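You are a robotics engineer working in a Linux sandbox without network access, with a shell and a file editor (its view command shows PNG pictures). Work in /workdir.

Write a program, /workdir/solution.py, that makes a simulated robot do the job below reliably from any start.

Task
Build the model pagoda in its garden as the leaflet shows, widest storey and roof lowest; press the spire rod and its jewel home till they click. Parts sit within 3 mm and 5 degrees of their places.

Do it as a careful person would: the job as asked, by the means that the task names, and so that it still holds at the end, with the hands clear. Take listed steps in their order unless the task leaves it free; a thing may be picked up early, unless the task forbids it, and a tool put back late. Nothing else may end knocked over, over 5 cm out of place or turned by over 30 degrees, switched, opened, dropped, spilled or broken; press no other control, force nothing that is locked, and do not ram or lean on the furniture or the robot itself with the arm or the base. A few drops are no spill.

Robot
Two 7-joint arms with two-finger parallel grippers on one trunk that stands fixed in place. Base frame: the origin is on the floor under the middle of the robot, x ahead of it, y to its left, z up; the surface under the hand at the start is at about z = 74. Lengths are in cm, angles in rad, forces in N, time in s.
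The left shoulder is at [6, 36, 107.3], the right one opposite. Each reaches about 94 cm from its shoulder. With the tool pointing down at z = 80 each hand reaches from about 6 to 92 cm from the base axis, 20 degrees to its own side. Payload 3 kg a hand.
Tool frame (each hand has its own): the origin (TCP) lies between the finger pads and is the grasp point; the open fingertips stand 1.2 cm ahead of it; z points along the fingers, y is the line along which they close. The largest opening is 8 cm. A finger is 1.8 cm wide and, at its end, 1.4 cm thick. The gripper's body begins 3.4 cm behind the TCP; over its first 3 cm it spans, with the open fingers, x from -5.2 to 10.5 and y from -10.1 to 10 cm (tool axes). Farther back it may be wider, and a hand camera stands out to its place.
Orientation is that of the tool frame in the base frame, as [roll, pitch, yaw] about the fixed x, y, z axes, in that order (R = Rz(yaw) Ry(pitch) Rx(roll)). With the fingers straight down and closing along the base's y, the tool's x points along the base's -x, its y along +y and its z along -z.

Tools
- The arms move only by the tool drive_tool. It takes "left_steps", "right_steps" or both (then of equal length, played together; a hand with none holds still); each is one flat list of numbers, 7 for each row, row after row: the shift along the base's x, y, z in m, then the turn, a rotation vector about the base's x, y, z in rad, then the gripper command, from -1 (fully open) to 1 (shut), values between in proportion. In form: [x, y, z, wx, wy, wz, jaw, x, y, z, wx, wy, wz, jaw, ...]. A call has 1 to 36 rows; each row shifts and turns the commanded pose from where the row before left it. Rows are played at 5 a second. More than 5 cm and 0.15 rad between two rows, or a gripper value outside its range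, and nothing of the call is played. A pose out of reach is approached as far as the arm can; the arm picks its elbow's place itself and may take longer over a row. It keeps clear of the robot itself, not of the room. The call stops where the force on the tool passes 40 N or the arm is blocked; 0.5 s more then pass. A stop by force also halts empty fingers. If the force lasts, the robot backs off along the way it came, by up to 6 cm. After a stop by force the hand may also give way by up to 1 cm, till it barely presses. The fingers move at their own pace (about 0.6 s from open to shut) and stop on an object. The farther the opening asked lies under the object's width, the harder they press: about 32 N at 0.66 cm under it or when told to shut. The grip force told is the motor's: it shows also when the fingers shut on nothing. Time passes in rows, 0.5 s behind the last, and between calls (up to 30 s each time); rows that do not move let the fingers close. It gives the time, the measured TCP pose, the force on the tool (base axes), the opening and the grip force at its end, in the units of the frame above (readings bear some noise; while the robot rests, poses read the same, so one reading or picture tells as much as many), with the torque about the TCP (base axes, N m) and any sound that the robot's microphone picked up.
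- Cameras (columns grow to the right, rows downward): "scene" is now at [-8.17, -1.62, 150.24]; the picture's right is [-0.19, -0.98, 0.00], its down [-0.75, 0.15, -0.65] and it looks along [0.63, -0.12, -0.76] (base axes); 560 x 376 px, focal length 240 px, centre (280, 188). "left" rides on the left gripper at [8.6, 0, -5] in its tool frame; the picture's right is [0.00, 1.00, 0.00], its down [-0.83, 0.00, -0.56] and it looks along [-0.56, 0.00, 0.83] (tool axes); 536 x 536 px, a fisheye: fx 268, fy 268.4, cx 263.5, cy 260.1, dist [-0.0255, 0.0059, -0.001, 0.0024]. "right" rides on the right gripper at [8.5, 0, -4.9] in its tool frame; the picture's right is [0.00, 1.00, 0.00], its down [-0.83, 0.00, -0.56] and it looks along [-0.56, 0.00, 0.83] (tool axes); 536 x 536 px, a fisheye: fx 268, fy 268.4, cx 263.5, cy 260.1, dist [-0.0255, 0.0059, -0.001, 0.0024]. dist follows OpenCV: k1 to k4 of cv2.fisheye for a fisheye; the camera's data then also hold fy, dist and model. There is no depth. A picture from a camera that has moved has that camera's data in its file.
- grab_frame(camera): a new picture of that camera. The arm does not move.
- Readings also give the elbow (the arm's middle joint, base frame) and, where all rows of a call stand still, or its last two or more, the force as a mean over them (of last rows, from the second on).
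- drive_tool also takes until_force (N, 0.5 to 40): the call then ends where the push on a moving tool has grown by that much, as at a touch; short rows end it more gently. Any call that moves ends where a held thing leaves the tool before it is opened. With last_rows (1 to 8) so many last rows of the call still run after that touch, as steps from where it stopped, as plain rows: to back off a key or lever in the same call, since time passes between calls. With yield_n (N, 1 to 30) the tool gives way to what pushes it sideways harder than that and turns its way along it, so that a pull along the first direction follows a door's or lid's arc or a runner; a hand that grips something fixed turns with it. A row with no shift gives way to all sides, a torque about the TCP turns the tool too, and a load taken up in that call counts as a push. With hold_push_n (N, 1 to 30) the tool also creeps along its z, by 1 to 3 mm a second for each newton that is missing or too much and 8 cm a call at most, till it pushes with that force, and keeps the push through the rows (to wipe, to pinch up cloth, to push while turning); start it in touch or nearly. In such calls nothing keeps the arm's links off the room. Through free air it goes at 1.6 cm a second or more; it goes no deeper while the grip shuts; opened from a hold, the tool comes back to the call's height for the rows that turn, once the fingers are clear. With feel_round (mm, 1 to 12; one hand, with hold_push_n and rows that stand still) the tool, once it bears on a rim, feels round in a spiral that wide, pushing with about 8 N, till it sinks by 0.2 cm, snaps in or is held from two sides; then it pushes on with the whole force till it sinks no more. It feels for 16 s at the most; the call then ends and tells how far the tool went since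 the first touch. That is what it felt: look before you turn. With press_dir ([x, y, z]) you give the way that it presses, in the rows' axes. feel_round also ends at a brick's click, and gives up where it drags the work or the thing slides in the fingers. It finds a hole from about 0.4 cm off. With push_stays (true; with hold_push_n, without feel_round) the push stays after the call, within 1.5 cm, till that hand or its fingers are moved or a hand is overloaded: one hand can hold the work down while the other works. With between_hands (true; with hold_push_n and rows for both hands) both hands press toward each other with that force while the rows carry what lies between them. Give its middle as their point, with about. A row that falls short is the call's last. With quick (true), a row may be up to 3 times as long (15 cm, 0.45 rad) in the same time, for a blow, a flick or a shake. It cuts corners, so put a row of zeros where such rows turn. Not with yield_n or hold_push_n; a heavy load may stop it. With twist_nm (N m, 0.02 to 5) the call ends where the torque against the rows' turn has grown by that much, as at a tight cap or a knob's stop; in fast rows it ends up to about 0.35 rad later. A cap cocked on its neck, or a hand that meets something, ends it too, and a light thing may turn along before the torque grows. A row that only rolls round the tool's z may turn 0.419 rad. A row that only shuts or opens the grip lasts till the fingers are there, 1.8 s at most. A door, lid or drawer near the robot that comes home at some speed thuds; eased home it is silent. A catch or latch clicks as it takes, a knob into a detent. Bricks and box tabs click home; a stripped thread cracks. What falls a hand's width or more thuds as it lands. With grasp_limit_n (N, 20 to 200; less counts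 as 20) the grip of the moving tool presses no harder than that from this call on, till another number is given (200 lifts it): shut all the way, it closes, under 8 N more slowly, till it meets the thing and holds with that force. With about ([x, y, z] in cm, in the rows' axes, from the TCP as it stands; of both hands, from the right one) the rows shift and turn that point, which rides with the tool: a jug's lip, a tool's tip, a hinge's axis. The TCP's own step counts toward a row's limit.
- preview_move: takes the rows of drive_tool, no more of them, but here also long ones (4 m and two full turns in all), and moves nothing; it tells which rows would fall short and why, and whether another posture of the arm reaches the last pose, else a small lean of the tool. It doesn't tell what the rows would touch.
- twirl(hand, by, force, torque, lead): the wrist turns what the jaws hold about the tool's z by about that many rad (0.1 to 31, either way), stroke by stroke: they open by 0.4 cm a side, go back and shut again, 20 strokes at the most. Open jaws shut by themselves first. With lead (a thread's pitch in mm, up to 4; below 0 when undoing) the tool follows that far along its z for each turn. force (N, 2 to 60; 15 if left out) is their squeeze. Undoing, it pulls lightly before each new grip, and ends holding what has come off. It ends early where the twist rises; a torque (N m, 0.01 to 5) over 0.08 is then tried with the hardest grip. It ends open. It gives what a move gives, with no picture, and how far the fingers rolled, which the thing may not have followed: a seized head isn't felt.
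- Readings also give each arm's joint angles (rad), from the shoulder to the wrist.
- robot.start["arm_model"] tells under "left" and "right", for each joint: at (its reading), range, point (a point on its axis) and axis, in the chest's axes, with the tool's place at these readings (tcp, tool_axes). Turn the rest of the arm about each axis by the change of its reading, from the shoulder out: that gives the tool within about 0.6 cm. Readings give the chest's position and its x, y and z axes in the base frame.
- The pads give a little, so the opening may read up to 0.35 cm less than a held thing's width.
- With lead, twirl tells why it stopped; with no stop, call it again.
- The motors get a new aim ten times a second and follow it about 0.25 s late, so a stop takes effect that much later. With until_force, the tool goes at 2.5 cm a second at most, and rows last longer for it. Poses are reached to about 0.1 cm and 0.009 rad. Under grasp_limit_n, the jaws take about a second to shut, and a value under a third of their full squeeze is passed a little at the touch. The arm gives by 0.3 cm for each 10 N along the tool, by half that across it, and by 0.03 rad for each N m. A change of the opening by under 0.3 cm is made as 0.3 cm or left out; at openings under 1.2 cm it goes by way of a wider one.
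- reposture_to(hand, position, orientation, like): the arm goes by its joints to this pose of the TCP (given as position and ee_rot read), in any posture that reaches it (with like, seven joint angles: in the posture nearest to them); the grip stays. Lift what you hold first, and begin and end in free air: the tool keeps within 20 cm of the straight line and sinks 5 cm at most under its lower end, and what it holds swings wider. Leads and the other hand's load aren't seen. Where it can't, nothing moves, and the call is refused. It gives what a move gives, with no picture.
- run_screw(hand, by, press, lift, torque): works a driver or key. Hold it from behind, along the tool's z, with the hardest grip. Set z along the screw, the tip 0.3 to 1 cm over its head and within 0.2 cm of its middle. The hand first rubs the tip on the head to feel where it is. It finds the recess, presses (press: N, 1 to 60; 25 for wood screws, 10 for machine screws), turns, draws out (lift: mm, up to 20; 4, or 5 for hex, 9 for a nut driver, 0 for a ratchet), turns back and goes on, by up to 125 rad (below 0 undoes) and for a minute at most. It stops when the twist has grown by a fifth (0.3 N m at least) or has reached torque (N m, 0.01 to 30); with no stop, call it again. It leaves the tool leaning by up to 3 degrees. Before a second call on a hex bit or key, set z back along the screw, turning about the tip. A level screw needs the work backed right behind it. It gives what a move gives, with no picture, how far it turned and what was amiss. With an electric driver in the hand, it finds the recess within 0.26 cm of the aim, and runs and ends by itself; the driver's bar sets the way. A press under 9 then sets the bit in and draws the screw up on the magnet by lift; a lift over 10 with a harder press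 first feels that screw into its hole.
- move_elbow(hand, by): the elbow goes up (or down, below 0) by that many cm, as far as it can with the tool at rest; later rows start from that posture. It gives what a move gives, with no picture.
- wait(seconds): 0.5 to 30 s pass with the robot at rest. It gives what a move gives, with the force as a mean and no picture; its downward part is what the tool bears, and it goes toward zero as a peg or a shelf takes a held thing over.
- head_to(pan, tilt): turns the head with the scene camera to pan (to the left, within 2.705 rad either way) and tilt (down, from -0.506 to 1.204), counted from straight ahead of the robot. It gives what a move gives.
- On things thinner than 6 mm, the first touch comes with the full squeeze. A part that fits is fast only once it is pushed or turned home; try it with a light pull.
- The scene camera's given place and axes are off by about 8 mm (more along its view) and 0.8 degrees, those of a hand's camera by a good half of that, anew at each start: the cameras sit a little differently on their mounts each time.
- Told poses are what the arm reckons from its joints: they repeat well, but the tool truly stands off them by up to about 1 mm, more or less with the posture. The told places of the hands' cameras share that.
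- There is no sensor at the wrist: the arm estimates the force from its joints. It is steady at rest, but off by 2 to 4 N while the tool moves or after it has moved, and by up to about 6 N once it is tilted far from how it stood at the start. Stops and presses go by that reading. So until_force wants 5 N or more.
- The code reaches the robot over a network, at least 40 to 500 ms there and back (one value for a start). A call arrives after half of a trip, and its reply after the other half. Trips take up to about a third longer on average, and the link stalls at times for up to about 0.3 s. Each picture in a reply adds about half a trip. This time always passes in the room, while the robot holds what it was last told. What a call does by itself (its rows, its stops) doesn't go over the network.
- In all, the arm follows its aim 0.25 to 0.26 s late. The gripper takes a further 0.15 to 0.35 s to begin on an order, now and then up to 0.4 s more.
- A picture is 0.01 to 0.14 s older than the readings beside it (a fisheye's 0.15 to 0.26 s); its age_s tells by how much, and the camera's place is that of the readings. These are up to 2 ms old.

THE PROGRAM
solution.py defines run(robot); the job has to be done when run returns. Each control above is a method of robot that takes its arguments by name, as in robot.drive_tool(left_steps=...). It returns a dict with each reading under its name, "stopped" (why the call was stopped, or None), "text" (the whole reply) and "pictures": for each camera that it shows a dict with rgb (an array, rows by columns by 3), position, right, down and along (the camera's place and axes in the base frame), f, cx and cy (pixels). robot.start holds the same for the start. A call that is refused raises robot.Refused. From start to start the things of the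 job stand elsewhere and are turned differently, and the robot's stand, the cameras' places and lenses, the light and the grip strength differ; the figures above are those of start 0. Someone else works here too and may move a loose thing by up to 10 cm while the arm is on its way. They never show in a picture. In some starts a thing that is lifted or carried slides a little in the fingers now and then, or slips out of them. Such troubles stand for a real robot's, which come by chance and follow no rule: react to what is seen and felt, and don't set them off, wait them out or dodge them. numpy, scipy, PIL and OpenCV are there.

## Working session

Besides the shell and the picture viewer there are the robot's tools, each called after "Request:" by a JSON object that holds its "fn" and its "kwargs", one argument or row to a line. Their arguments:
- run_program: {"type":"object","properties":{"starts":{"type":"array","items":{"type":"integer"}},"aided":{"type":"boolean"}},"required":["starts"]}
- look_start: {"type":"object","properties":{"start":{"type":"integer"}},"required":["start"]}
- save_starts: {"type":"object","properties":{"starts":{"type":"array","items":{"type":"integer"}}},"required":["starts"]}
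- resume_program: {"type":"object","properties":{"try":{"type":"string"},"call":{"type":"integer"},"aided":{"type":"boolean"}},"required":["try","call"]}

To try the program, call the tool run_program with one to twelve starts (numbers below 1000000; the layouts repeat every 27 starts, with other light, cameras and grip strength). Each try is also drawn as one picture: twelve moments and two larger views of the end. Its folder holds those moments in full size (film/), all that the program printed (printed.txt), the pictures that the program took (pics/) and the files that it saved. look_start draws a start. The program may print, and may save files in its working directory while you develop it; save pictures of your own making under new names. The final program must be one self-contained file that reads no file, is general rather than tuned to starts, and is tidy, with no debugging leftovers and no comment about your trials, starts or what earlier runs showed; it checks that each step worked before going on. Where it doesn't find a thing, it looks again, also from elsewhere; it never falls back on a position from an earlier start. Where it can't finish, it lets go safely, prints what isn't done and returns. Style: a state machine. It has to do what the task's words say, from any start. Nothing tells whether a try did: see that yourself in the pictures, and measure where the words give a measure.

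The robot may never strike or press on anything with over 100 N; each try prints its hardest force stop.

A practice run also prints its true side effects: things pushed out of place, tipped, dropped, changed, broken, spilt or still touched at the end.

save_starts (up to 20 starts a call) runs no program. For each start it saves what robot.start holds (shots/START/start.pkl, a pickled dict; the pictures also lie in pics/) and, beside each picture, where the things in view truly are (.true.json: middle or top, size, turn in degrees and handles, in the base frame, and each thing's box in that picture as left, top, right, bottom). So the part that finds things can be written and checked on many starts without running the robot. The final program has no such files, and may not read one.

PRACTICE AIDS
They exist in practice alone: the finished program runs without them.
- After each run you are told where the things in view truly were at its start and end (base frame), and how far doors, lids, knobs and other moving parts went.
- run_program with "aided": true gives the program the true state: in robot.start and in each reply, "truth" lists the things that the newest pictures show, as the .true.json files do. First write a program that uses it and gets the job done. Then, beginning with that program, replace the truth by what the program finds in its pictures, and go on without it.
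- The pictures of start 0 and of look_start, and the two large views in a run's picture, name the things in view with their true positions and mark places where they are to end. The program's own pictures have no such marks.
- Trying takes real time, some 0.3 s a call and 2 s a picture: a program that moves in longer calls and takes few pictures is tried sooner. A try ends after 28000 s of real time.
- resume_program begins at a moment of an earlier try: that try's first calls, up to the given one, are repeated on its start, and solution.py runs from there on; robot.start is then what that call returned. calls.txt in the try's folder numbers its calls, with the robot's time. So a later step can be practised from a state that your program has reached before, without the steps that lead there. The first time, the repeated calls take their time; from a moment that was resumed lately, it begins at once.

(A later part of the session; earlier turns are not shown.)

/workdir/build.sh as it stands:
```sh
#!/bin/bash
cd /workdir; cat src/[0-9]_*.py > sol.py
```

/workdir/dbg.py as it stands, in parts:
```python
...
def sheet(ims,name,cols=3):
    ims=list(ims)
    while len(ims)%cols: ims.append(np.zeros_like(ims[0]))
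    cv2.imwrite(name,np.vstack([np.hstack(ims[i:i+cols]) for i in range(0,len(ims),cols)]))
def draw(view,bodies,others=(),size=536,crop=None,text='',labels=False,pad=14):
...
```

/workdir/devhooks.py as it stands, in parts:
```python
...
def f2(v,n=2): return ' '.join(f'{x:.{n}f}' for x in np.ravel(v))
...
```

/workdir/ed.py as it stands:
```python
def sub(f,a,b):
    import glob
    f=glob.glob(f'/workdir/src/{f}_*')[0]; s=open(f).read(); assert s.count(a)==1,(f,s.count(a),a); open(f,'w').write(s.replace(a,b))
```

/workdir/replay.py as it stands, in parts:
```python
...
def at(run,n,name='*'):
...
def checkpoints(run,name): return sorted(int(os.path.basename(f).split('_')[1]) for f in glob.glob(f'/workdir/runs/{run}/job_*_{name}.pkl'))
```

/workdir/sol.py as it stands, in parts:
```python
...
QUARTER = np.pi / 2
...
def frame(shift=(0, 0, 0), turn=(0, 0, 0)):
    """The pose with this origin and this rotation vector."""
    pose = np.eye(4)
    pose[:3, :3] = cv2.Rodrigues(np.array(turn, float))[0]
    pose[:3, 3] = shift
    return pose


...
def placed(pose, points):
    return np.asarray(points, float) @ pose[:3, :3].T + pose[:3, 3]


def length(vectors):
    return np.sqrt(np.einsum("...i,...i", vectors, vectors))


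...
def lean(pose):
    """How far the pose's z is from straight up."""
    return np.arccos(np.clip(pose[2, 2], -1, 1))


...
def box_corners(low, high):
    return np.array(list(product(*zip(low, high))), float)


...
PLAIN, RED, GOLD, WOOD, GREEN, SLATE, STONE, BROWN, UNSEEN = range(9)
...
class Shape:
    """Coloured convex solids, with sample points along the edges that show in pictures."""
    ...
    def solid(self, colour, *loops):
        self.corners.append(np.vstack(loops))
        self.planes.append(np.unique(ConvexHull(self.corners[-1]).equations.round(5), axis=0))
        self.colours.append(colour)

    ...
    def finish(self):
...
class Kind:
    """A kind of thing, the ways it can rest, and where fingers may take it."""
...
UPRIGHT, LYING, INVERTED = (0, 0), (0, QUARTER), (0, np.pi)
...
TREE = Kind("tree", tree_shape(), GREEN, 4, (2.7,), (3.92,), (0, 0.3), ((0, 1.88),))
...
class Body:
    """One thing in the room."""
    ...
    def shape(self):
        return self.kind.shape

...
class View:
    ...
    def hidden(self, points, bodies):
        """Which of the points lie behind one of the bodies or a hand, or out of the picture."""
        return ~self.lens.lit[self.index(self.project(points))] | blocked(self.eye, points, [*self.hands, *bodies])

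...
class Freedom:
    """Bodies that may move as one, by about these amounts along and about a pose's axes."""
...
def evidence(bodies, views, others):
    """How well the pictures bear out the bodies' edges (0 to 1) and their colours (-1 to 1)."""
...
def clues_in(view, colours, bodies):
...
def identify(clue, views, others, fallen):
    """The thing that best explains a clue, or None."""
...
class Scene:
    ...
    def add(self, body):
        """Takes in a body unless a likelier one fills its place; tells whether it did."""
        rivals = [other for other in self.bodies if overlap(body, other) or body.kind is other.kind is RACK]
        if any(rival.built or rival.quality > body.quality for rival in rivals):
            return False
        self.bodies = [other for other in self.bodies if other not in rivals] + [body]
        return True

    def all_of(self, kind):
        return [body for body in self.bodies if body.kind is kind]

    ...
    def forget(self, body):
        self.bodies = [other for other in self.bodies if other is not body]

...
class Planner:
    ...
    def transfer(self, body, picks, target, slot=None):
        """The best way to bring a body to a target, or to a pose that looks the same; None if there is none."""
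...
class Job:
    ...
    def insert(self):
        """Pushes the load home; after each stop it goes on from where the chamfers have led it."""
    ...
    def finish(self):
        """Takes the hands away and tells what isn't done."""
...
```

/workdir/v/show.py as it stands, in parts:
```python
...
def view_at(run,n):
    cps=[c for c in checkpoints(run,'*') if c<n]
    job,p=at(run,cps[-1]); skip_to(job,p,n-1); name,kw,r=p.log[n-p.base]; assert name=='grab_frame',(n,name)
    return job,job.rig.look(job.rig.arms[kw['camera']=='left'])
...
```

```bash
cd /workdir && cat src/8_*
```

```text
# ---------------------------------------------------------------- the job

# Yaw, rise and tilt in degrees of the views round the garden, for the right arm; the left one's are mirrored.
CALIBRATION_VIEWS = [(0, 50, 0), (-55, 68, -15), (90, 35, 25), (172, 58, -5), (50, 70, -20)]
# Where to try next, in x and y, when a part meets the rim of its slot.
PECKS = [(0, 0), (0, 0), (1, 0), (-1, 0), (0, 1), (0, -1), (0.9, 0.9), (-0.9, -0.9), (0.9, -0.9), (-0.9, 0.9)]
MOST_TRIES = 8
FAR, NEAR = 1.2, 0.35       # heights over a slot's mouth at which the load is measured


class Job:
    """The state machine. Each state is a method that returns the next one."""

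    def __init__(self, robot):
        self.rig = Rig(robot)
        self.scene = self.slot = self.transfer = self.origin = None
        self.slots, self.views = [], []
        self.searches = self.pecks = self.looks = 0

    # ---- helpers

    @property
    def arm(self):
        return self.transfer.arm

    def obstacles(self):
        return self.scene.spheres() if self.scene else np.zeros((0, 4))

    def park(self, arm):
        return length(arm.pose[:3, 3] - arm.park[:3, 3]) < 2 or self.rig.travel(arm, arm.park, self.obstacles())

    def make_way(self, arm):
        """Parks the other arm, if need be after this one."""
        other = self.rig.other(arm)
        return self.park(other) or not arm.load and self.park(arm) and self.park(other)

    def look_from(self, arm, poses, most=None):
        """Views from those of the poses that the arm can get to."""
        self.make_way(arm)
        arm.asked = OPEN
        views = (self.rig.look(arm) for pose in poses if self.rig.travel(arm, pose, self.obstacles()))
        return list(islice(views, most))

    def look_at(self, point, distance, yaw):
        """A view of a point, along about this yaw."""
        for arm in sorted(self.rig.arms, key=lambda arm: -arm.sign * (point[1] - self.scene.middle[1])):
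            poses = [vantage(point, yaw + turn * DEGREE, 58 * DEGREE, distance * far, 0)
                     for far in (1, 1.3) for turn in (0, 50, -50, 110, -110, 180)]
            if views := self.look_from(arm, poses, 1):
                return views
        return []

    def look_both(self):
        return [self.rig.look(self.arm), self.rig.look(self.rig.other(self.arm))]

    def rise(self, height):
        self.rig.drive(self.arm, straight(self.arm.aim, lifted(height) @ self.arm.pose, 1))

    def let_go(self):
        """Opens the fingers and draws the hand up."""
        arm = self.arm
        if arm.load:
            arm.load.held, arm.load = False, None
        self.rig.set_jaws(arm, self.transfer.width + SPARE_OPENING)
        self.rise(HOVER)

    def has_room(self, tool):
        spheres = self.scene.spheres([self.transfer.body])
        return crowding(self.arm, tool, self.arm.joints, self.transfer.width, spheres, -0.15) < np.inf

    def over_slot(self, height):
        """The tool pose that holds the load this high over its seat."""
        seat, load = self.slot.pose, self.arm.load
        twist = wrapped(yaw_of(inverse(seat) @ self.scene.garden.pose), QUARTER)
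        seat = seat @ yawed(np.clip(twist, -0.004, 0.004))
        return alike(load.kind, seat, load.pose) @ lifted(height) @ inverse(self.arm.grip)

    def gap(self):
        """How far the load still is over its seat."""
        return (inverse(self.slot.pose) @ self.arm.load.pose)[2, 3]

    def push(self, height, force, stride=0.15):
        """Lowers the load along its slot's axis to this height over its seat, or till it meets this force."""
        goal = frame(self.slot.pose[:3, 2] * (height - self.gap())) @ self.arm.pose
        return self.rig.creep(self.arm, goal, stride, force)

    def retry(self, failed_tool=None):
        if failed_tool is not None:
            self.arm.shunned.append(failed_tool)
        self.slot.tries += 1
        return self.choose

    # ---- states: getting to know the table

    def find_garden(self):
        for arm in self.rig.arms:
            for pose in [arm.pose] + [pointing((50, y * arm.sign, TABLE + 28)) for y in (0, 25, 50)]:
                for view in self.look_from(arm, [pose]):
                    if garden := spot_garden(view):
                        self.scene = Scene(garden)
                        return self.calibrate
        return self.finish

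    def calibrate(self):
        """Looks at the garden from all sides to learn how each camera sits on its hand."""
        garden = self.scene.garden
        for arm in self.rig.arms[::-1]:
            centre = garden.middle + (0, 2 * arm.sign, 0)
            views = self.look_from(arm, [vantage(centre, -arm.sign * yaw * DEGREE, rise * DEGREE, 22, tilt * DEGREE)
                                         for yaw, rise, tilt in CALIBRATION_VIEWS])
            sightings = [(view, seen) for view in views if (seen := spot_garden(view))]
            if len(sightings) > 1:
                calibrate(arm, garden, sightings)
            self.views += views
        self.slots = leaflet_steps(garden)
        return self.survey

    def survey(self):
        for arm in self.rig.arms:
            y = self.scene.middle[1] + arm.sign * np.array([13, 13, 39, 39])
            self.views += self.look_from(arm, [pointing((*spot, TABLE + 20)) for spot in zip((45, 73, 73, 45), y)])
        self.scene.bodies += filter(None, [spot_leaflet(self.views, self.scene.garden)])
        self.scene.discover(self.views)
        self.views = []
        return self.choose

    def search(self):
        """Looks again for what is missing: closely at doubtful things, then all over the table from a new side."""
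        scene, yaw = self.scene, self.searches * 2.0
        self.searches += 1
        for body in scene.doubtful():
            if body in scene.doubtful():
                views = self.look_at(body.middle, 19, yaw) + self.look_at(body.middle, 19, yaw + 1.2)
                scene.forget(body)
                scene.discover(views, 30)
        last_seen = self.arm.pose[:3, 3] * (1, 1, 0) + (0, 0, TABLE) if self.transfer else scene.garden.middle
        spots = [np.array([x, scene.middle[1] + y, TABLE]) for x in (40, 60, 80) for y in (-44, -22, 0, 22, 44)]
        views = []
        for spot in [last_seen] + sorted(spots, key=lambda spot: length(spot - last_seen)):
            if not scene.missing():
                break
            views = views[-2:] + self.look_at(spot, 25, yaw)
            scene.review(views[-1:])
            scene.discover(views, 35)
        self.slot.tries += 2 * (self.slot.kind in scene.missing())
        return self.choose

    # ---- states: taking a part

    def choose(self):
        """Plans the next transfer."""
        slots = [slot for slot in self.slots if not slot.body]
        if not slots or slots[0].tries >= MOST_TRIES:
            return self.finish
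        self.slot, missing = slots[0], self.scene.missing()
        loose = [body for body in self.scene.all_of(self.slot.kind) if not body.built]
        if not loose or missing and not self.searches:
            return self.search
        planner = Planner(self.rig.arms, self.scene.bodies)
        transfer = not slots[-1].foreseen and planner.foresee(slots) or planner.plan(self.slot)
        if not transfer:
            self.scene.forget(loose[0])
            self.slot.tries += 2
            return self.search
        self.transfer = transfer
        return self.approach

    def approach(self):
        """Goes over the part and looks whether it still lies as planned."""
        arm, body, hold = self.arm, self.transfer.body, self.transfer.hold
        planned = body.pose @ hold
        self.make_way(arm)
        arm.asked = min(self.transfer.width + SPARE_OPENING, OPEN)
        if not self.rig.travel(arm, lifted(HOVER) @ planned, self.obstacles()):
            return self.retry(planned)
        self.scene.update([self.rig.look(arm)])
        tool = body.pose @ hold
        moved = length(tool[:3, 3] - planned[:3, 3]) > 0.8 or length(turn_between(tool, planned)) > 0.2
        return self.grasp if body in self.scene.bodies and not moved and self.has_room(tool) else self.retry()

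    def grasp(self):
        """Comes down on the part, shuts the fingers and lifts it."""
        arm, transfer = self.arm, self.transfer
        self.origin = transfer.body.pose @ transfer.hold
        self.rig.drive(arm, straight(arm.aim, lifted(HOVER) @ self.origin, 1))
        if self.rig.creep(arm, self.origin):
            self.rig.set_jaws(arm, 0)
            if (transfer.width - 0.4 if transfer.slot else 0.3) < arm.opening < transfer.width + 0.25:
                transfer.body.held, arm.load = True, transfer.body
                arm.grip, arm.width = inverse(transfer.hold), arm.opening
                self.rise(HOVER)
                self.pecks, self.looks, self.rig.clicked = 0, 0, False
                return self.carry
        arm.shunned.append(self.origin)
        return self.recover

    def recover(self):
        """The hand has missed or lost its part: looks for it afresh."""
        self.let_go()
        self.scene.forget(self.transfer.body)
        self.scene.fallen.add(self.transfer.body.kind)
        self.scene.update([self.rig.look(self.arm)])
        return self.retry()

    def carry(self):
        arm, slot = self.arm, self.transfer.slot
        goal = self.transfer.target @ inverse(arm.grip)
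        height = slot.depth - slot.drop + FAR if slot else FAR
        arrived = arm.holding and self.make_way(arm) and self.rig.travel(arm, lifted(height) @ goal, self.obstacles())
        if not arrived:
            self.rig.set_jaws(arm, 0)
        if not arm.holding:
            return self.recover
        if not arrived:
            arm.shunned.append(goal)
            return self.take_back
        return self.watch if slot else self.set_down

    def take_back(self):
        """Brings a load that can't be placed back to where it came from, or else to a free spot."""
        arm, origin = self.arm, self.origin
        self.slot.tries += 1
        self.make_way(arm)
        spots = Planner(self.rig.arms, self.scene.bodies).free_spots(arm.load, origin[:3, 3])
        for spot in [origin[:2, 3], *spots]:
            if not arm.holding or self.rig.travel(arm, frame((*spot - origin[:2, 3], 2)) @ origin, self.obstacles()):
                break
        return self.set_down if arm.holding else self.recover

    def set_down(self):
        """Lowers the load till it touches, and looks how it has come to rest."""
        arm = self.arm
        lowest = placed(arm.load.pose, arm.load.shape.corners)[:, 2].min()
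        self.rig.creep(arm, lifted(TABLE - 0.15 - lowest) @ arm.pose, 0.25, 6)
        self.let_go()
        self.scene.update([self.rig.look(arm)])
        return self.choose

    # ---- states: fitting it

    def watch(self):
        """Brings the other hand's camera beside the slot."""
        arm, slot = self.arm, self.slot
        observer = self.rig.other(arm)
        hand = np.vstack([arm.spheres(), arm.load.spheres()])
        stroke = [hand + (0, 0, height - FAR, 0) for height in (slot.drop - slot.depth, FAR, HOVER)]
        observer.asked = OPEN
        for pose in islice(lookouts(observer, arm, slot, self.scene.bodies, np.vstack([self.obstacles(), *stroke])), 40):
            if self.rig.travel(observer, pose, np.vstack([self.obstacles(), arm.load.spheres()])):
                break
        return self.align

    def align(self):
        """Measures the load against its slot, and steers it till it hangs just over the mouth."""
        arm, slot, scene = self.arm, self.slot, self.scene
        views, expected = self.look_both(), slot.pose
        self.looks += 1
        if not arm.holding:
            return self.recover
        if not scene.locate_model(views) or not measure_load(arm, views, scene.bodies) or self.looks > 6:
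            return self.take_back
        if length(slot.pose[:3, 3] - expected[:3, 3]) > 1:
            self.transfer.target = alike(slot.kind, slot.target, arm.load.pose)
            return self.carry
        measure_joint(arm, scene, views)
        if not self.has_room(self.over_slot(slot.drop)):
            return self.take_back
        goal = self.over_slot(slot.depth + NEAR)
        miss = inverse(goal @ arm.grip) @ arm.load.pose
        if length(miss[:3, 3]) < 0.25 and length(turn_between(goal, arm.pose)) < 3 * DEGREE:
            return self.tip_in if slot.kind is STAIR else self.insert
        self.rig.steer(arm, goal)
        return self.align

    def insert(self):
        """Pushes the load home; after each stop it goes on from where the chamfers have led it."""
        slot = self.slot
        aside = np.array([*PECKS[self.pecks], 0]) * (0.14 if slot.kind.fold else 0.09)
        self.rig.steer(self.arm, frame(aside) @ self.over_slot(slot.depth + 0.2))
        for force in 8, 12, 16:
            before = self.gap()
            if self.push(slot.drop - 0.15, force) or not slot.drop + 0.25 < self.gap() < before - 0.04:
                break
        if self.gap() > slot.depth - 0.35:
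            return self.back_off
        return self.press if slot.snaps else self.release

    def tip_in(self):
        """Leads a part without chamfers in by one corner, and stands it up against the socket's walls."""
        arm, depth = self.arm, self.slot.depth
        seat = self.over_slot(0) @ arm.grip @ frame(np.array([*PECKS[self.pecks], 0]) * 0.1)

        def tool(x, y, z, tip):
            tipped = turned_about((-1.1, 1.49, 0.2), tip * np.array([-8, -12, 0]) * DEGREE)
            return seat @ frame((x, y, depth + z)) @ tipped @ inverse(arm.grip)

        self.rig.steer(arm, tool(0.25, -0.25, 0.3, 1))
        way = (0.25, -0.25, -0.2, 1), (-0.1, 0.07, -0.2, 1), (-0.15, 0.07, -0.2, 0), (-0.13, 0.04, -depth - 0.15, 0)
        for waypoint in way:
            if not self.rig.creep(arm, tool(*waypoint), 0.15, 10):
                break
        if 0.25 < self.gap() < depth - 0.1:
            self.push(-0.15, 16)
        return self.release if self.gap() < depth - 0.35 else self.back_off

    def back_off(self):
        """Lifts the load off the rim for another go."""
        self.rise(self.slot.depth + NEAR - min(self.gap(), self.slot.depth))
        self.pecks, self.looks = self.pecks + 1, 0
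        return self.align if self.pecks < len(PECKS) else self.take_back

    def press(self):
        """Presses harder and harder till the part clicks."""
        for force in 14, 20, 26, 32:
            if not self.rig.clicked:
                self.push(-1.2, force, 0.1)
        return self.release

    def release(self):
        """Takes up the play in the pagoda's joints so that the load stands on its axis, and lets go."""
        arm, slot = self.arm, self.slot
        aside = (slot.place - arm.load.pose)[:2, 3] * (slot.base.base is not None)
        self.rig.steer(arm, frame((*aside.clip(-0.35, 0.35), 0)) @ arm.pose)
        self.let_go()
        return self.press_top if slot.snaps and not self.rig.clicked else self.verify

    def press_top(self):
        """Presses a part that the grip could not bring home with a fingertip on its top."""
        arm, slot = self.arm, self.slot
        top = placed(slot.pose, (0, 0, slot.kind.shape.high[2]))
        self.rig.set_jaws(arm, 0)
        self.make_way(arm)
        for yaw in 0, 0.8, -0.8, 1.6, -1.6:
            tool = pointing(top, yaw) @ frame((0, 0.65, -1.2))
            if self.rig.travel(arm, lifted(2) @ tool, np.vstack([self.obstacles(), self.transfer.body.spheres()])):
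                for force in 14, 22, 30:
                    if not self.rig.clicked:
                        self.rig.creep(arm, lifted(-1.2) @ tool, 0.1, force)
                self.rise(HOVER)
                break
        self.rig.set_jaws(arm, OPEN)
        return self.verify

    def verify(self):
        """Looks whether the part sits in its slot."""
        slot, scene, body = self.slot, self.scene, self.transfer.body

        def seated(views):
            miss = measure_seating(body, slot, scene, views)[:3, 3]
            if slot.snaps:
                return self.rig.clicked
            return body.quality > 0.3 and length(miss[:2]) < 0.3 and miss[2] < slot.drop + 0.3

        done = seated(self.look_both())
        self.park(self.rig.other(self.arm))
        done = done or seated(self.look_at(body.middle, 20, 0.7) + self.look_at(body.middle, 20, -0.7))
        scene.forget(body)
        scene.bodies += [body] * bool(done or body.quality > 0.3)
        if not done:
            return self.retry()
        body.pose, body.built, slot.body = alike(body.kind, slot.pose, body.pose), True, body
        return self.choose

    def finish(self):
        """Takes the hands away and tells what isn't done."""
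        for arm in self.rig.arms * 2:
            self.park(arm)
        undone = [slot.kind.name for slot in self.slots if not slot.body] if self.slots else ["garden not found"]
        if undone:
            print("Not done:", ", ".join(undone))
        return None


def run(robot):
    job = Job(robot)
    state = job.find_garden
    while state:
        state = state()
```

```bash
cd /workdir && cat v/e7.py; cat replay.py; cat v/show.py; cat brief.py; ls runs | tail -30; tail -40 runs/022_start37/trace.txt
```

```text
from replay import *
sys.path.insert(0,'v'); from show import view_at
from b2 import describe
ims=[]
cps=[n for n in checkpoints('022_start35','align') if not at('022_start35',n,'align')[0].looks]
for n,k in (cps[0],0),(cps[4],1):
    job,p=at('022_start35',n,'align'); arm,sc=job.arm,job.scene; views=job.look_both(); sc.locate_model(views); measure_load(arm,views,sc.bodies); measure_joint(arm,sc,views)
    ims.append(draw(views[k],[sc.garden,arm.load],sc.bodies,380,[sc.garden,arm.load],pad=0))
for run,n,kind in ('022_start33',85,TREE),('022_start37',210,TREE),('022_start32',126,STAIR):
    job,v=view_at(run,n); sc=job.scene; sc.fallen={kind}
    for b in sc.bodies: b.held=False
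    if n==126: sc.forget(job.transfer.body)
    t=time.time(); sc.update([v]); found=sc.all_of(kind); print(run,[(f2(b.middle,1),round(lean(b.pose),2),round(b.quality,2)) for b in found],f'{time.time()-t:.1f}s')
    if found:
        ims.append(draw(v,found,sc.bodies,380,found,pad=22)); job.transfer.arm.load=None
        for a in job.rig.arms: a.parked=a.spheres_at(a.park,a.solve(a.park[None])[0][0])
        for k in range(4):
            t=time.time(); tr=Planner(job.rig.arms,sc.bodies).plan(job.slots[kind is STAIR]); print('   ',tr and describe(tr),tr and round(lean(tr.target),2),f'{time.time()-t:.0f}s')
            if not tr or tr.slot: break
            b=tr.body; b.pose=tr.target; tip=kind.tip_of(b.pose); q=b.pose@inverse(frame(turn=(*tip,0))); b.pose=kind.rest(tip,*b.middle[:2],yaw_of(q))
sheet(ims,'v/a.png',4)
"""dev only: a job from a checkpoint, fed from the log"""
import glob,os,sys
from dbg import *
import rec,devrun
from devhooks import off,f2
LOGS={}
def at(run,n,name='*'):
    if run not in LOGS: LOGS.clear(); LOGS[run]=rec.Player(run)
    p=LOGS[run]
    job,name,n,_=devrun.load_job(glob.glob(f'/workdir/runs/{run}/job_{n}_{name}.pkl')[0],p)
    first=min(int(os.path.basename(f).split('_')[1]) for f in glob.glob(f'/workdir/runs/{run}/job_*.pkl'))
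    p.base=first if p.log[1][0]!='grab_frame' or first!=65 and os.path.exists(f'/workdir/runs/{run}/resumed') else 0
    p.base=first if os.path.exists(f'/workdir/runs/{run}/resumed') else 0
    p.n=n-p.base
    return job,p
def skip_to(job,p,n):
    """feeds the readings up to call n"""
    while p.n+p.base<n:
        p.n+=1; r=p.log[p.n][2]
        if isinstance(r,dict) and 'left_position' in r: job.rig.read(r)
def checkpoints(run,name): return sorted(int(os.path.basename(f).split('_')[1]) for f in glob.glob(f'/workdir/runs/{run}/job_*_{name}.pkl'))
"""run:call[:x,y,z,half] ... crops of raw views with the known bodies"""
from replay import *
def view_at(run,n):
    cps=[c for c in checkpoints(run,'*') if c<n]
    job,p=at(run,cps[-1]); skip_to(job,p,n-1); name,kw,r=p.log[n-p.base]; assert name=='grab_frame',(n,name)
    return job,job.rig.look(job.rig.arms[kw['camera']=='left'])
if __name__=='__main__':
  ims=[]
  for a in sys.argv[1:]:
    run,n,*rest=a.split(':'); n=int(n)
    if not run[0].isdigit() or '_' not in run: run=sorted(glob.glob(f'runs/*_start{run}'))[-1][5:]
    while at(run,checkpoints(run,'*')[0])[1].log[n][0]!='grab_frame': n+=1
    job,v=view_at(run,n); crop=None
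    if rest and rest[0]!='n':
        *c,h=map(float,rest[0].split(',')); sh=Shape(); sh.solid(0,box_corners([-h]*3,[h]*3)); crop=[Body(Kind('',sh.finish(),0,1),frame(c))]
    ims.append(draw(v,[] if rest and rest[-1]=='n' else job.scene.bodies,(),380,crop,a+f' {n}',pad=0))
  sheet(ims,'v/a.png',min(4,len(ims)))
"""one line a part"""
import sys,re,glob
def brief(path):
    out=[]; cur=''
    for l in open(path):
        l=l.rstrip()
        m=re.match(r'\[(\d+)\] t(\d+) cpu(\d+) (\w+) ?(.*)',l)
        if m:
            n,t,c,st,rest=m.groups()
            if st=='approach': out.append(cur); cur=f'{n} t{t} '+re.sub(r' y\S+| w\S+','',rest[4:])
            elif st=='choose' and rest: cur+=' | '+rest
            elif st=='align' and rest: cur+=' '+rest.replace('observer ','').replace('rise','r')
            elif st in('search','recover','take_back','back_off','finish','press','press_top'): cur+=f' {st.upper()}@{n} {rest}'
        elif 'STOP' in l: cur+=' S'+re.search(r'STOP (?:miss )?\S+ \S+ (\S+)',l).group(1)+(' !'+l[l.index('stopped'):][:90] if 'stopped' in l else '')
        elif 'travel failed' in l: cur+=' TF'+(' !'+l[l.index('stopped'):][:80] if 'stopped' in l else '')
        elif 'joint' not in l and 'creep' not in l: cur+=' '+l.strip()[-150:]
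        if 'snap' in l or 'click' in l: cur+=' SNAP'
    out=out+[cur]
    if '-a' not in sys.argv: out=[o for o in out if re.search(r'VIA|@\d+ (?!$)|RECOVER|TAKE|BACK|TOP|TF|!|Error',re.sub(r'(PRESS|FINISH)@\d+','',o)) or '|' not in o or odd(o)]
    return '\n'.join(out)
def odd(o):
    m=re.search(r'miss (\S+) (\S+) (\S+) (\d+)d ax (\S+) (\S+) q(\S+)',o); v=list(map(float,m.groups()))
    return max(map(abs,v[:3]+v[4:6]))>0.17 or v[3]>2 or v[6]<0.45 or 'd68' in o
if __name__=='__main__':
  for r in [a for a in sys.argv[1:] if a!='-a']:
    for d in sorted(glob.glob(f'/workdir/runs/{r}*')): print('#####',d[14:],brief(d+'/trace.txt'))
016_start11
016_start12
016_start13
016_start14
016_start21
016_start8
017_start0
018_start0
018_start1
018_start2
018_start3
018_start4
018_start5
018_start6
018_start7
018_start9
019_start1
020_start1
021_start1
021_start2
021_start4
021_start7
022_start27
022_start30
022_start31
022_start32
022_start33
022_start35
022_start36
022_start37
   [219] travel failed left calls 0 35 29 90 
   [219] travel failed left calls 0 37 26 90 
   [219] travel failed left calls 0 37 33 90 
   [219] travel failed left calls 0 42 25 90 
   [246] travel failed right calls 0 35 -37 90 
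   [246] travel failed right calls 0 37 -40 90 
   [246] travel failed right calls 0 37 -33 90 
[264] t405 cpu109 choose 
[264] t405 cpu109 search missing ['tree']
   [266] travel failed left calls 0 35 52 90 
   [266] travel failed left calls 0 37 55 90 
   [266] travel failed left calls 0 31 52 90 
   [269] travel failed left calls 0 42 25 90 
   [272] travel failed left calls 0 62 25 90 
   [278] travel failed left calls 0 82 25 90 
   [281] travel failed left calls 0 62 3 90 
   [284] travel failed left calls 0 82 3 90 
   [284] travel failed left calls 0 84 6 90 
[317] t488 cpu129 choose 
[317] t488 cpu129 search missing ['tree']
   [337] travel failed left calls 0 83 11 90 
   [346] travel failed right calls 0 63 -11 90 
   [350] travel failed right calls 0 83 -11 90 
   [353] travel failed right calls 0 43 -33 90 
   [353] travel failed right calls 0 39 -32 90 
   [357] travel failed right calls 0 63 -33 90 
   [361] travel failed right calls 0 83 -33 90 
   [370] travel failed right calls 0 83 -55 90 
[373] t589 cpu146 choose 
[373] t589 cpu146 search missing ['tree']
   [375] travel failed left calls 0 29 57 90 
   [375] travel failed left calls 0 29 53 90 
   [378] travel failed left calls 0 36 31 90 
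   [378] travel failed left calls 0 36 27 90 
   [378] travel failed left calls 0 38 34 90 
   [407] travel failed right calls 0 36 -35 90 
   [407] travel failed right calls 0 36 -39 90 
   [407] travel failed right calls 0 38 -32 90 
[425] t667 cpu160 choose 
[425] t667 cpu160 finish 
```

```bash
cd /workdir && export PYTHONPATH=$PYTHONPATH:. && cat dbg.py && cat > v/e8.py <<'EOF'
from replay import *
sys.path.insert(0,'v'); from show import view_at
ims=[]
run='022_start37'
p=at(run,checkpoints(run,'*')[0])[1]
ns=[n for n in range(205,430) if n<len(p.log) and p.log[n][0]=='grab_frame']
T=np.array([53.0,20.1,75.5])
for n in ns:
    job,v=view_at(run,n); sc=job.scene
    d=length(v.eye-T)
    if d>30 or v.hidden(T[None],[])[0]: continue
    for b in sc.bodies: b.held=False
    for b in sc.all_of(TREE): sc.forget(b)
    cl=[c for c in clues_in(v,[GREEN],sc.bodies) if length(c.spot[:2]-T[:2])<8]
    print(n,round(d,1),[(round(c.area,1),f2(c.spot,1)) for c in cl])
    if cl and len(ims)<8:
        b=identify(cl[0],[v],sc.bodies,set())
        print('   ',b and (f2(b.middle,1),round(lean(b.pose),2),round(b.quality,2),f2(evidence([b],[v],sc.bodies))))
        sh=Shape(); sh.solid(0,box_corners([-4.5]*3,[4.5]*3)); crop=[Body(Kind('',sh.finish(),0,1),frame(T))]
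        ims.append(draw(v,[b] if b else [],sc.bodies,380,crop,str(n),pad=0))
sheet(ims,'v/a.png',4)
EOF
python3 v/e8.py
```

```text
import cv2,numpy as np,pickle,time
import sol
from sol import *
np.set_printoptions(precision=2,suppress=True,linewidth=170)
PAL=np.array([[235,235,235],[0,0,255],[0,200,255],[130,190,230],[0,160,0],[140,80,40],[130,130,130],[30,60,110],[0,0,0]],np.uint8)
def sheet(ims,name,cols=3):
    ims=list(ims)
    while len(ims)%cols: ims.append(np.zeros_like(ims[0]))
    cv2.imwrite(name,np.vstack([np.hstack(ims[i:i+cols]) for i in range(0,len(ims),cols)]))
def draw(view,bodies,others=(),size=536,crop=None,text='',labels=False,pad=14):
    P=[(b,)+view.outline(b,list(others)+list(bodies))[1:] for b in bodies]
    if crop is not None:
        uv=np.vstack([view.project(placed(b.pose,b.shape.corners)) for b in crop]); c=(uv.min(0)+uv.max(0))/2; h=min(268,(uv.max(0)-uv.min(0)).max()/2+pad)
    else: c=np.array([268,268.]); h=268
    k=-size/2/h; M=np.array([[k,0,size/2-k*c[0]],[0,k,size/2-k*c[1]]])
    im=cv2.warpAffine(PAL[view.labels] if labels else view.image[:,:,::-1],M,(size,size),flags=cv2.INTER_CUBIC)
    if not labels: im=cv2.convertScaleAbs(im,alpha=min(2.2,225/max(np.percentile(im,92),1)))
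    for b,uv,n in P:
        if not len(uv): continue
        r,g=view.probe(uv,n,1.5)
        for q,a,s in zip(uv*k+M[:,2],r,g): cv2.circle(im,tuple(int(v) for v in np.round(q*16)),18 if abs(k)>1.5 else 8,(0,255,0) if s>0 and abs(a)<0.6 else (255,0,255),-1,cv2.LINE_AA,4)
    cv2.putText(im,text,(3,12),0,.42,(0,0,0),3); cv2.putText(im,text,(3,12),0,.42,(0,255,255))
    return im
class Still:
    def __init__(s,start): s.start=start
    def grab_frame(s,camera): return s.start
210 19.7 [(np.float64(4.7), '51.4 18.1 78.0')]
    ('52.8 19.9 75.6', np.float64(1.88), np.float64(0.39), '0.39 0.75')
213 26.1 [(np.float64(6.1), '51.1 19.8 78.0')]
    ('52.8 20.0 75.6', np.float64(1.88), np.float64(0.48), '0.48 0.65')
219 23.9 [(np.float64(6.3), '52.5 18.8 78.0')]
    ('53.2 20.4 75.6', np.float64(1.88), np.float64(0.46), '0.46 0.71')
225 22.4 [(np.float64(7.4), '52.6 21.9 78.0')]
    ('52.9 20.3 75.6', np.float64(1.88), np.float64(0.55), '0.55 0.66')
272 20.4 [(np.float64(8.0), '53.2 21.3 78.0')]
    ('52.9 20.1 75.6', np.float64(1.88), np.float64(0.54), '0.54 0.72')
275 28.1 [(np.float64(7.8), '55.7 21.3 78.0')]
    ('53.0 20.1 75.6', np.float64(1.88), np.float64(0.55), '0.55 0.62')
325 27.4 [(np.float64(8.1), '52.7 22.9 78.0')]
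    ('52.9 20.1 75.6', np.float64(1.88), np.float64(0.58), '0.58 0.69')
331 20.3 [(np.float64(7.2), '52.7 19.7 78.0')]
    ('53.2 20.1 75.6', np.float64(1.88), np.float64(0.44), '0.44 0.69')
337 25.1 [(np.float64(7.9), '55.6 20.1 78.0')]
381 23.2 [(np.float64(6.8), '51.4 20.0 78.0')]
384 24.0 [(np.float64(7.8), '52.8 22.4 78.0')]
393 22.1 [(np.float64(6.8), '52.7 19.3 78.0')]
```

View /workdir/v/a.png

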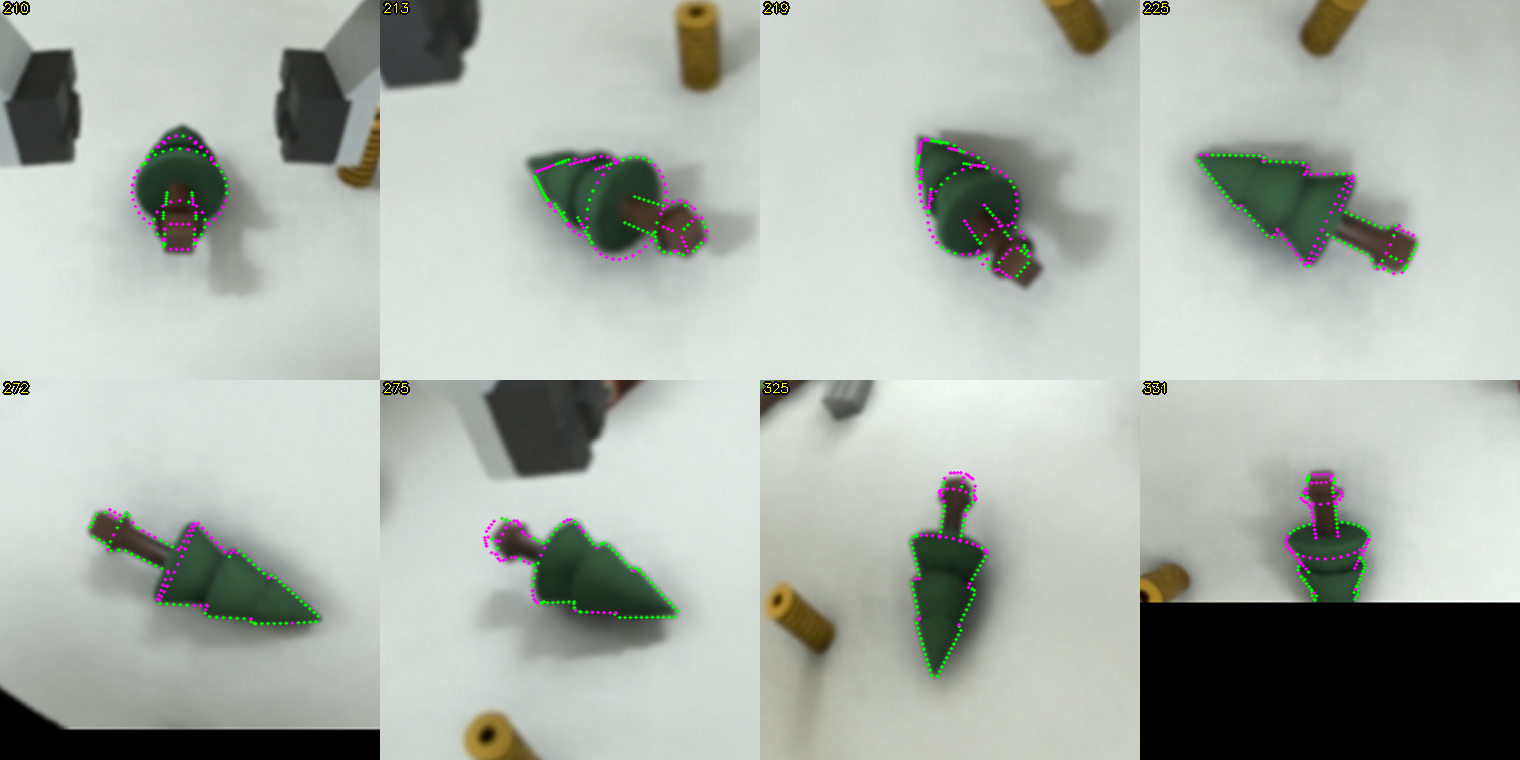

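```bash
cd /workdir && export PYTHONPATH=$PYTHONPATH:. && cat > v/e9.py <<'EOF'
from replay import *
sys.path.insert(0,'v'); from show import view_at
run='022_start37'
views=[]
for n in (225,272,325,275,213,219,210,384):
    job,v=view_at(run,n); views.append(v); print(n,v.arm.side)
sc=job.scene
others=[b for b in sc.bodies if b.kind is not TREE]
cl=[c for c in clues_in(views[0],[GREEN],others) if length(c.spot[:2]-(53,20))<8]
b=identify(cl[0],views[:3],others,set())
for k in range(2):
  fit([Freedom([b],frame(b.middle),(1,1,1,.2,.2,.2))],views,others,(4,3,2,2,1.5))
  print(f2(b.middle),lean(b.pose),placed(b.pose,b.shape.corners)[:,2].min(),evidence([b],views,others))
sheet([draw(v,[b],others,500,[b],pad=8) for v in views[:6]],'v/a.png',3)
pickle.dump(b.pose,open('v/treepose.pkl','wb'))
EOF
python3 v/e9.py
```

```text
225 left
272 left
325 left
275 left
213 left
219 left
210 left
384 left
52.97 20.17 75.45 1.7609458694167186 73.99566278796331 (np.float64(0.729558189280637), np.float64(0.7235919252022166))
52.97 20.17 75.45 1.7603636421477127 73.99537083988263 (np.float64(0.7301948363394786), np.float64(0.7220806811329159))
```

View /workdir/v/a.png

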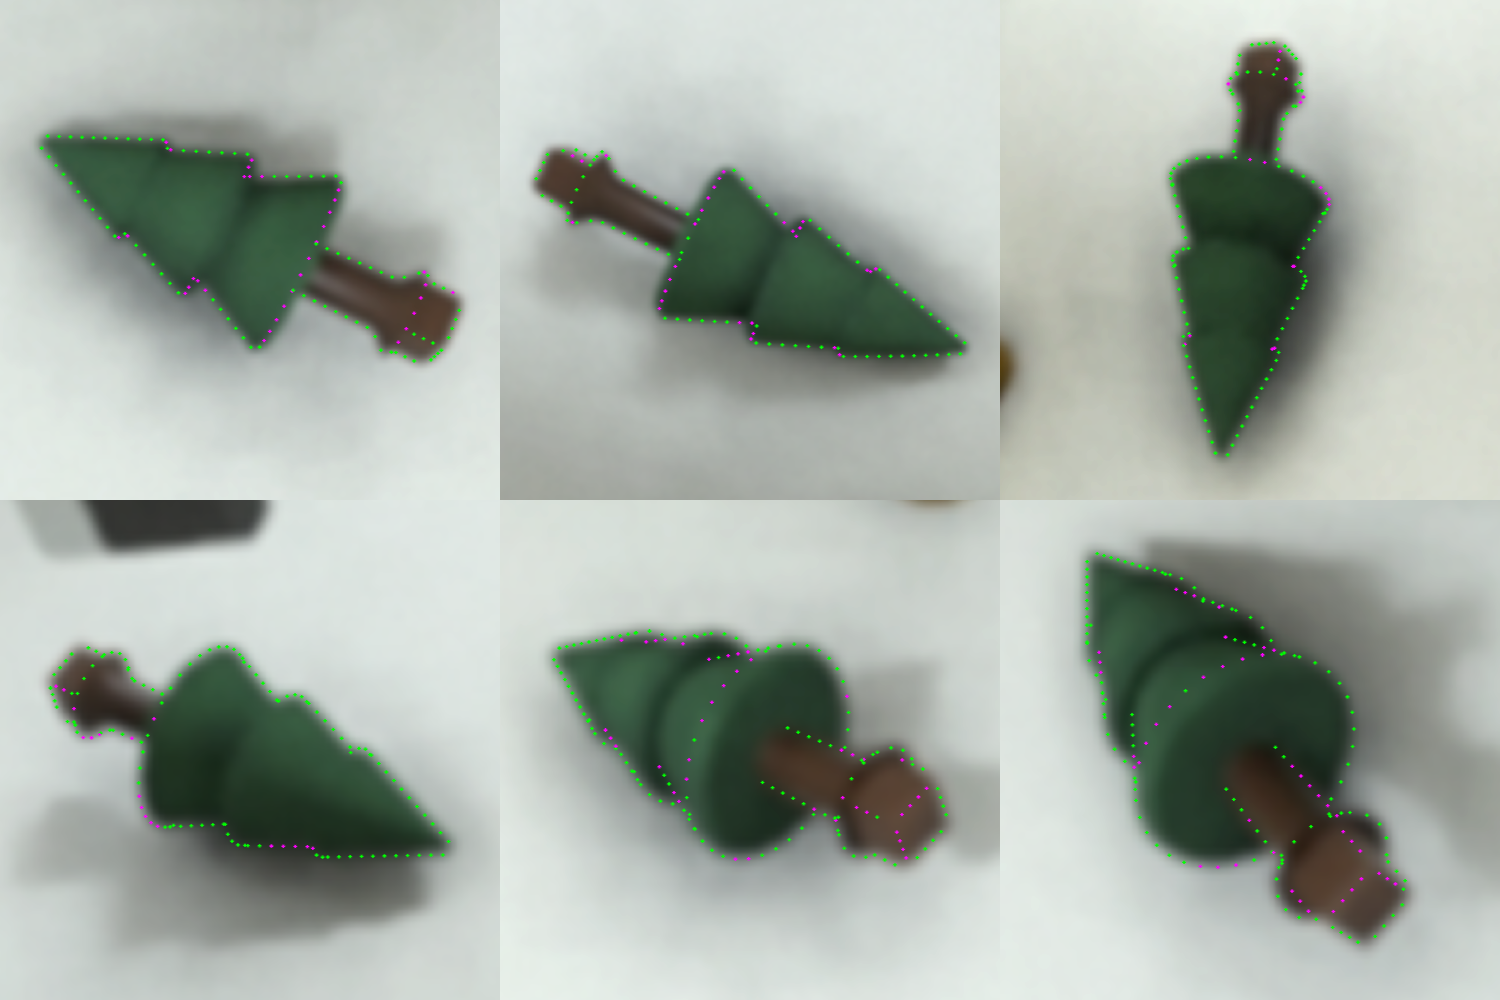

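```bash
cd /workdir && export PYTHONPATH=$PYTHONPATH:. && cat > /tmp/e.py <<'EOF'
from ed import sub
sub(2,"((0, 1.88),))","((0, 1.76),))")
sub(2,"UPRIGHT, LYING, INVERTED = (0, 0), (0, QUARTER), (0, np.pi)","UPRIGHT, LYING = (0, 0), (0, QUARTER)")
sub(5,"self.fallen = set()      # kinds that may have tumbled","self.handled = set()     # kinds that may have tumbled")
sub(5,"self.bodies, self.fallen)","self.bodies, self.handled)")
sub(5,"def identify(clue, views, others, fallen):","def identify(clue, views, others, handled):")
sub(5,"kind in fallen):","kind in handled):")
sub(8,"""        self.scene.fallen.add(self.transfer.body.kind)
""","")
sub(8,"""        self.origin = transfer.body.pose @ transfer.hold
""","""        self.origin = transfer.body.pose @ transfer.hold
        self.scene.handled.add(transfer.body.kind)
""")
EOF
python3 /tmp/e.py && ./build.sh && python3 v/e8.py 2>&1 | head -20; cat solution.py
```

```text
210 19.7 [(np.float64(4.7), '51.4 18.1 78.0')]
    ('53.1 20.2 75.5', np.float64(1.76), np.float64(0.69), '0.69 0.65')
213 26.1 [(np.float64(6.1), '51.1 19.8 78.0')]
    ('53.1 20.2 75.4', np.float64(1.76), np.float64(0.7), '0.70 0.72')
219 23.9 [(np.float64(6.3), '52.5 18.8 78.0')]
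    ('53.1 20.3 75.4', np.float64(1.76), np.float64(0.7), '0.70 0.74')
225 22.4 [(np.float64(7.4), '52.6 21.9 78.0')]
    ('53.0 20.2 75.5', np.float64(1.76), np.float64(0.69), '0.69 0.72')
272 20.4 [(np.float64(8.0), '53.2 21.3 78.0')]
    ('52.9 20.1 75.5', np.float64(1.76), np.float64(0.69), '0.69 0.78')
275 28.1 [(np.float64(7.8), '55.7 21.3 78.0')]
    ('52.9 20.2 75.4', np.float64(1.76), np.float64(0.82), '0.82 0.67')
325 27.4 [(np.float64(8.1), '52.7 22.9 78.0')]
    ('52.9 20.0 75.5', np.float64(1.76), np.float64(0.79), '0.79 0.68')
331 20.3 [(np.float64(7.2), '52.7 19.7 78.0')]
    ('53.2 20.1 75.4', np.float64(1.76), np.float64(0.66), '0.66 0.76')
337 25.1 [(np.float64(7.9), '55.6 20.1 78.0')]
381 23.2 [(np.float64(6.8), '51.4 20.0 78.0')]
384 24.0 [(np.float64(7.8), '52.8 22.4 78.0')]
393 22.1 [(np.float64(6.8), '52.7 19.3 78.0')]
import sys; sys.path.insert(0,'/workdir')
import devrun
def run(robot): devrun.main(robot)
```

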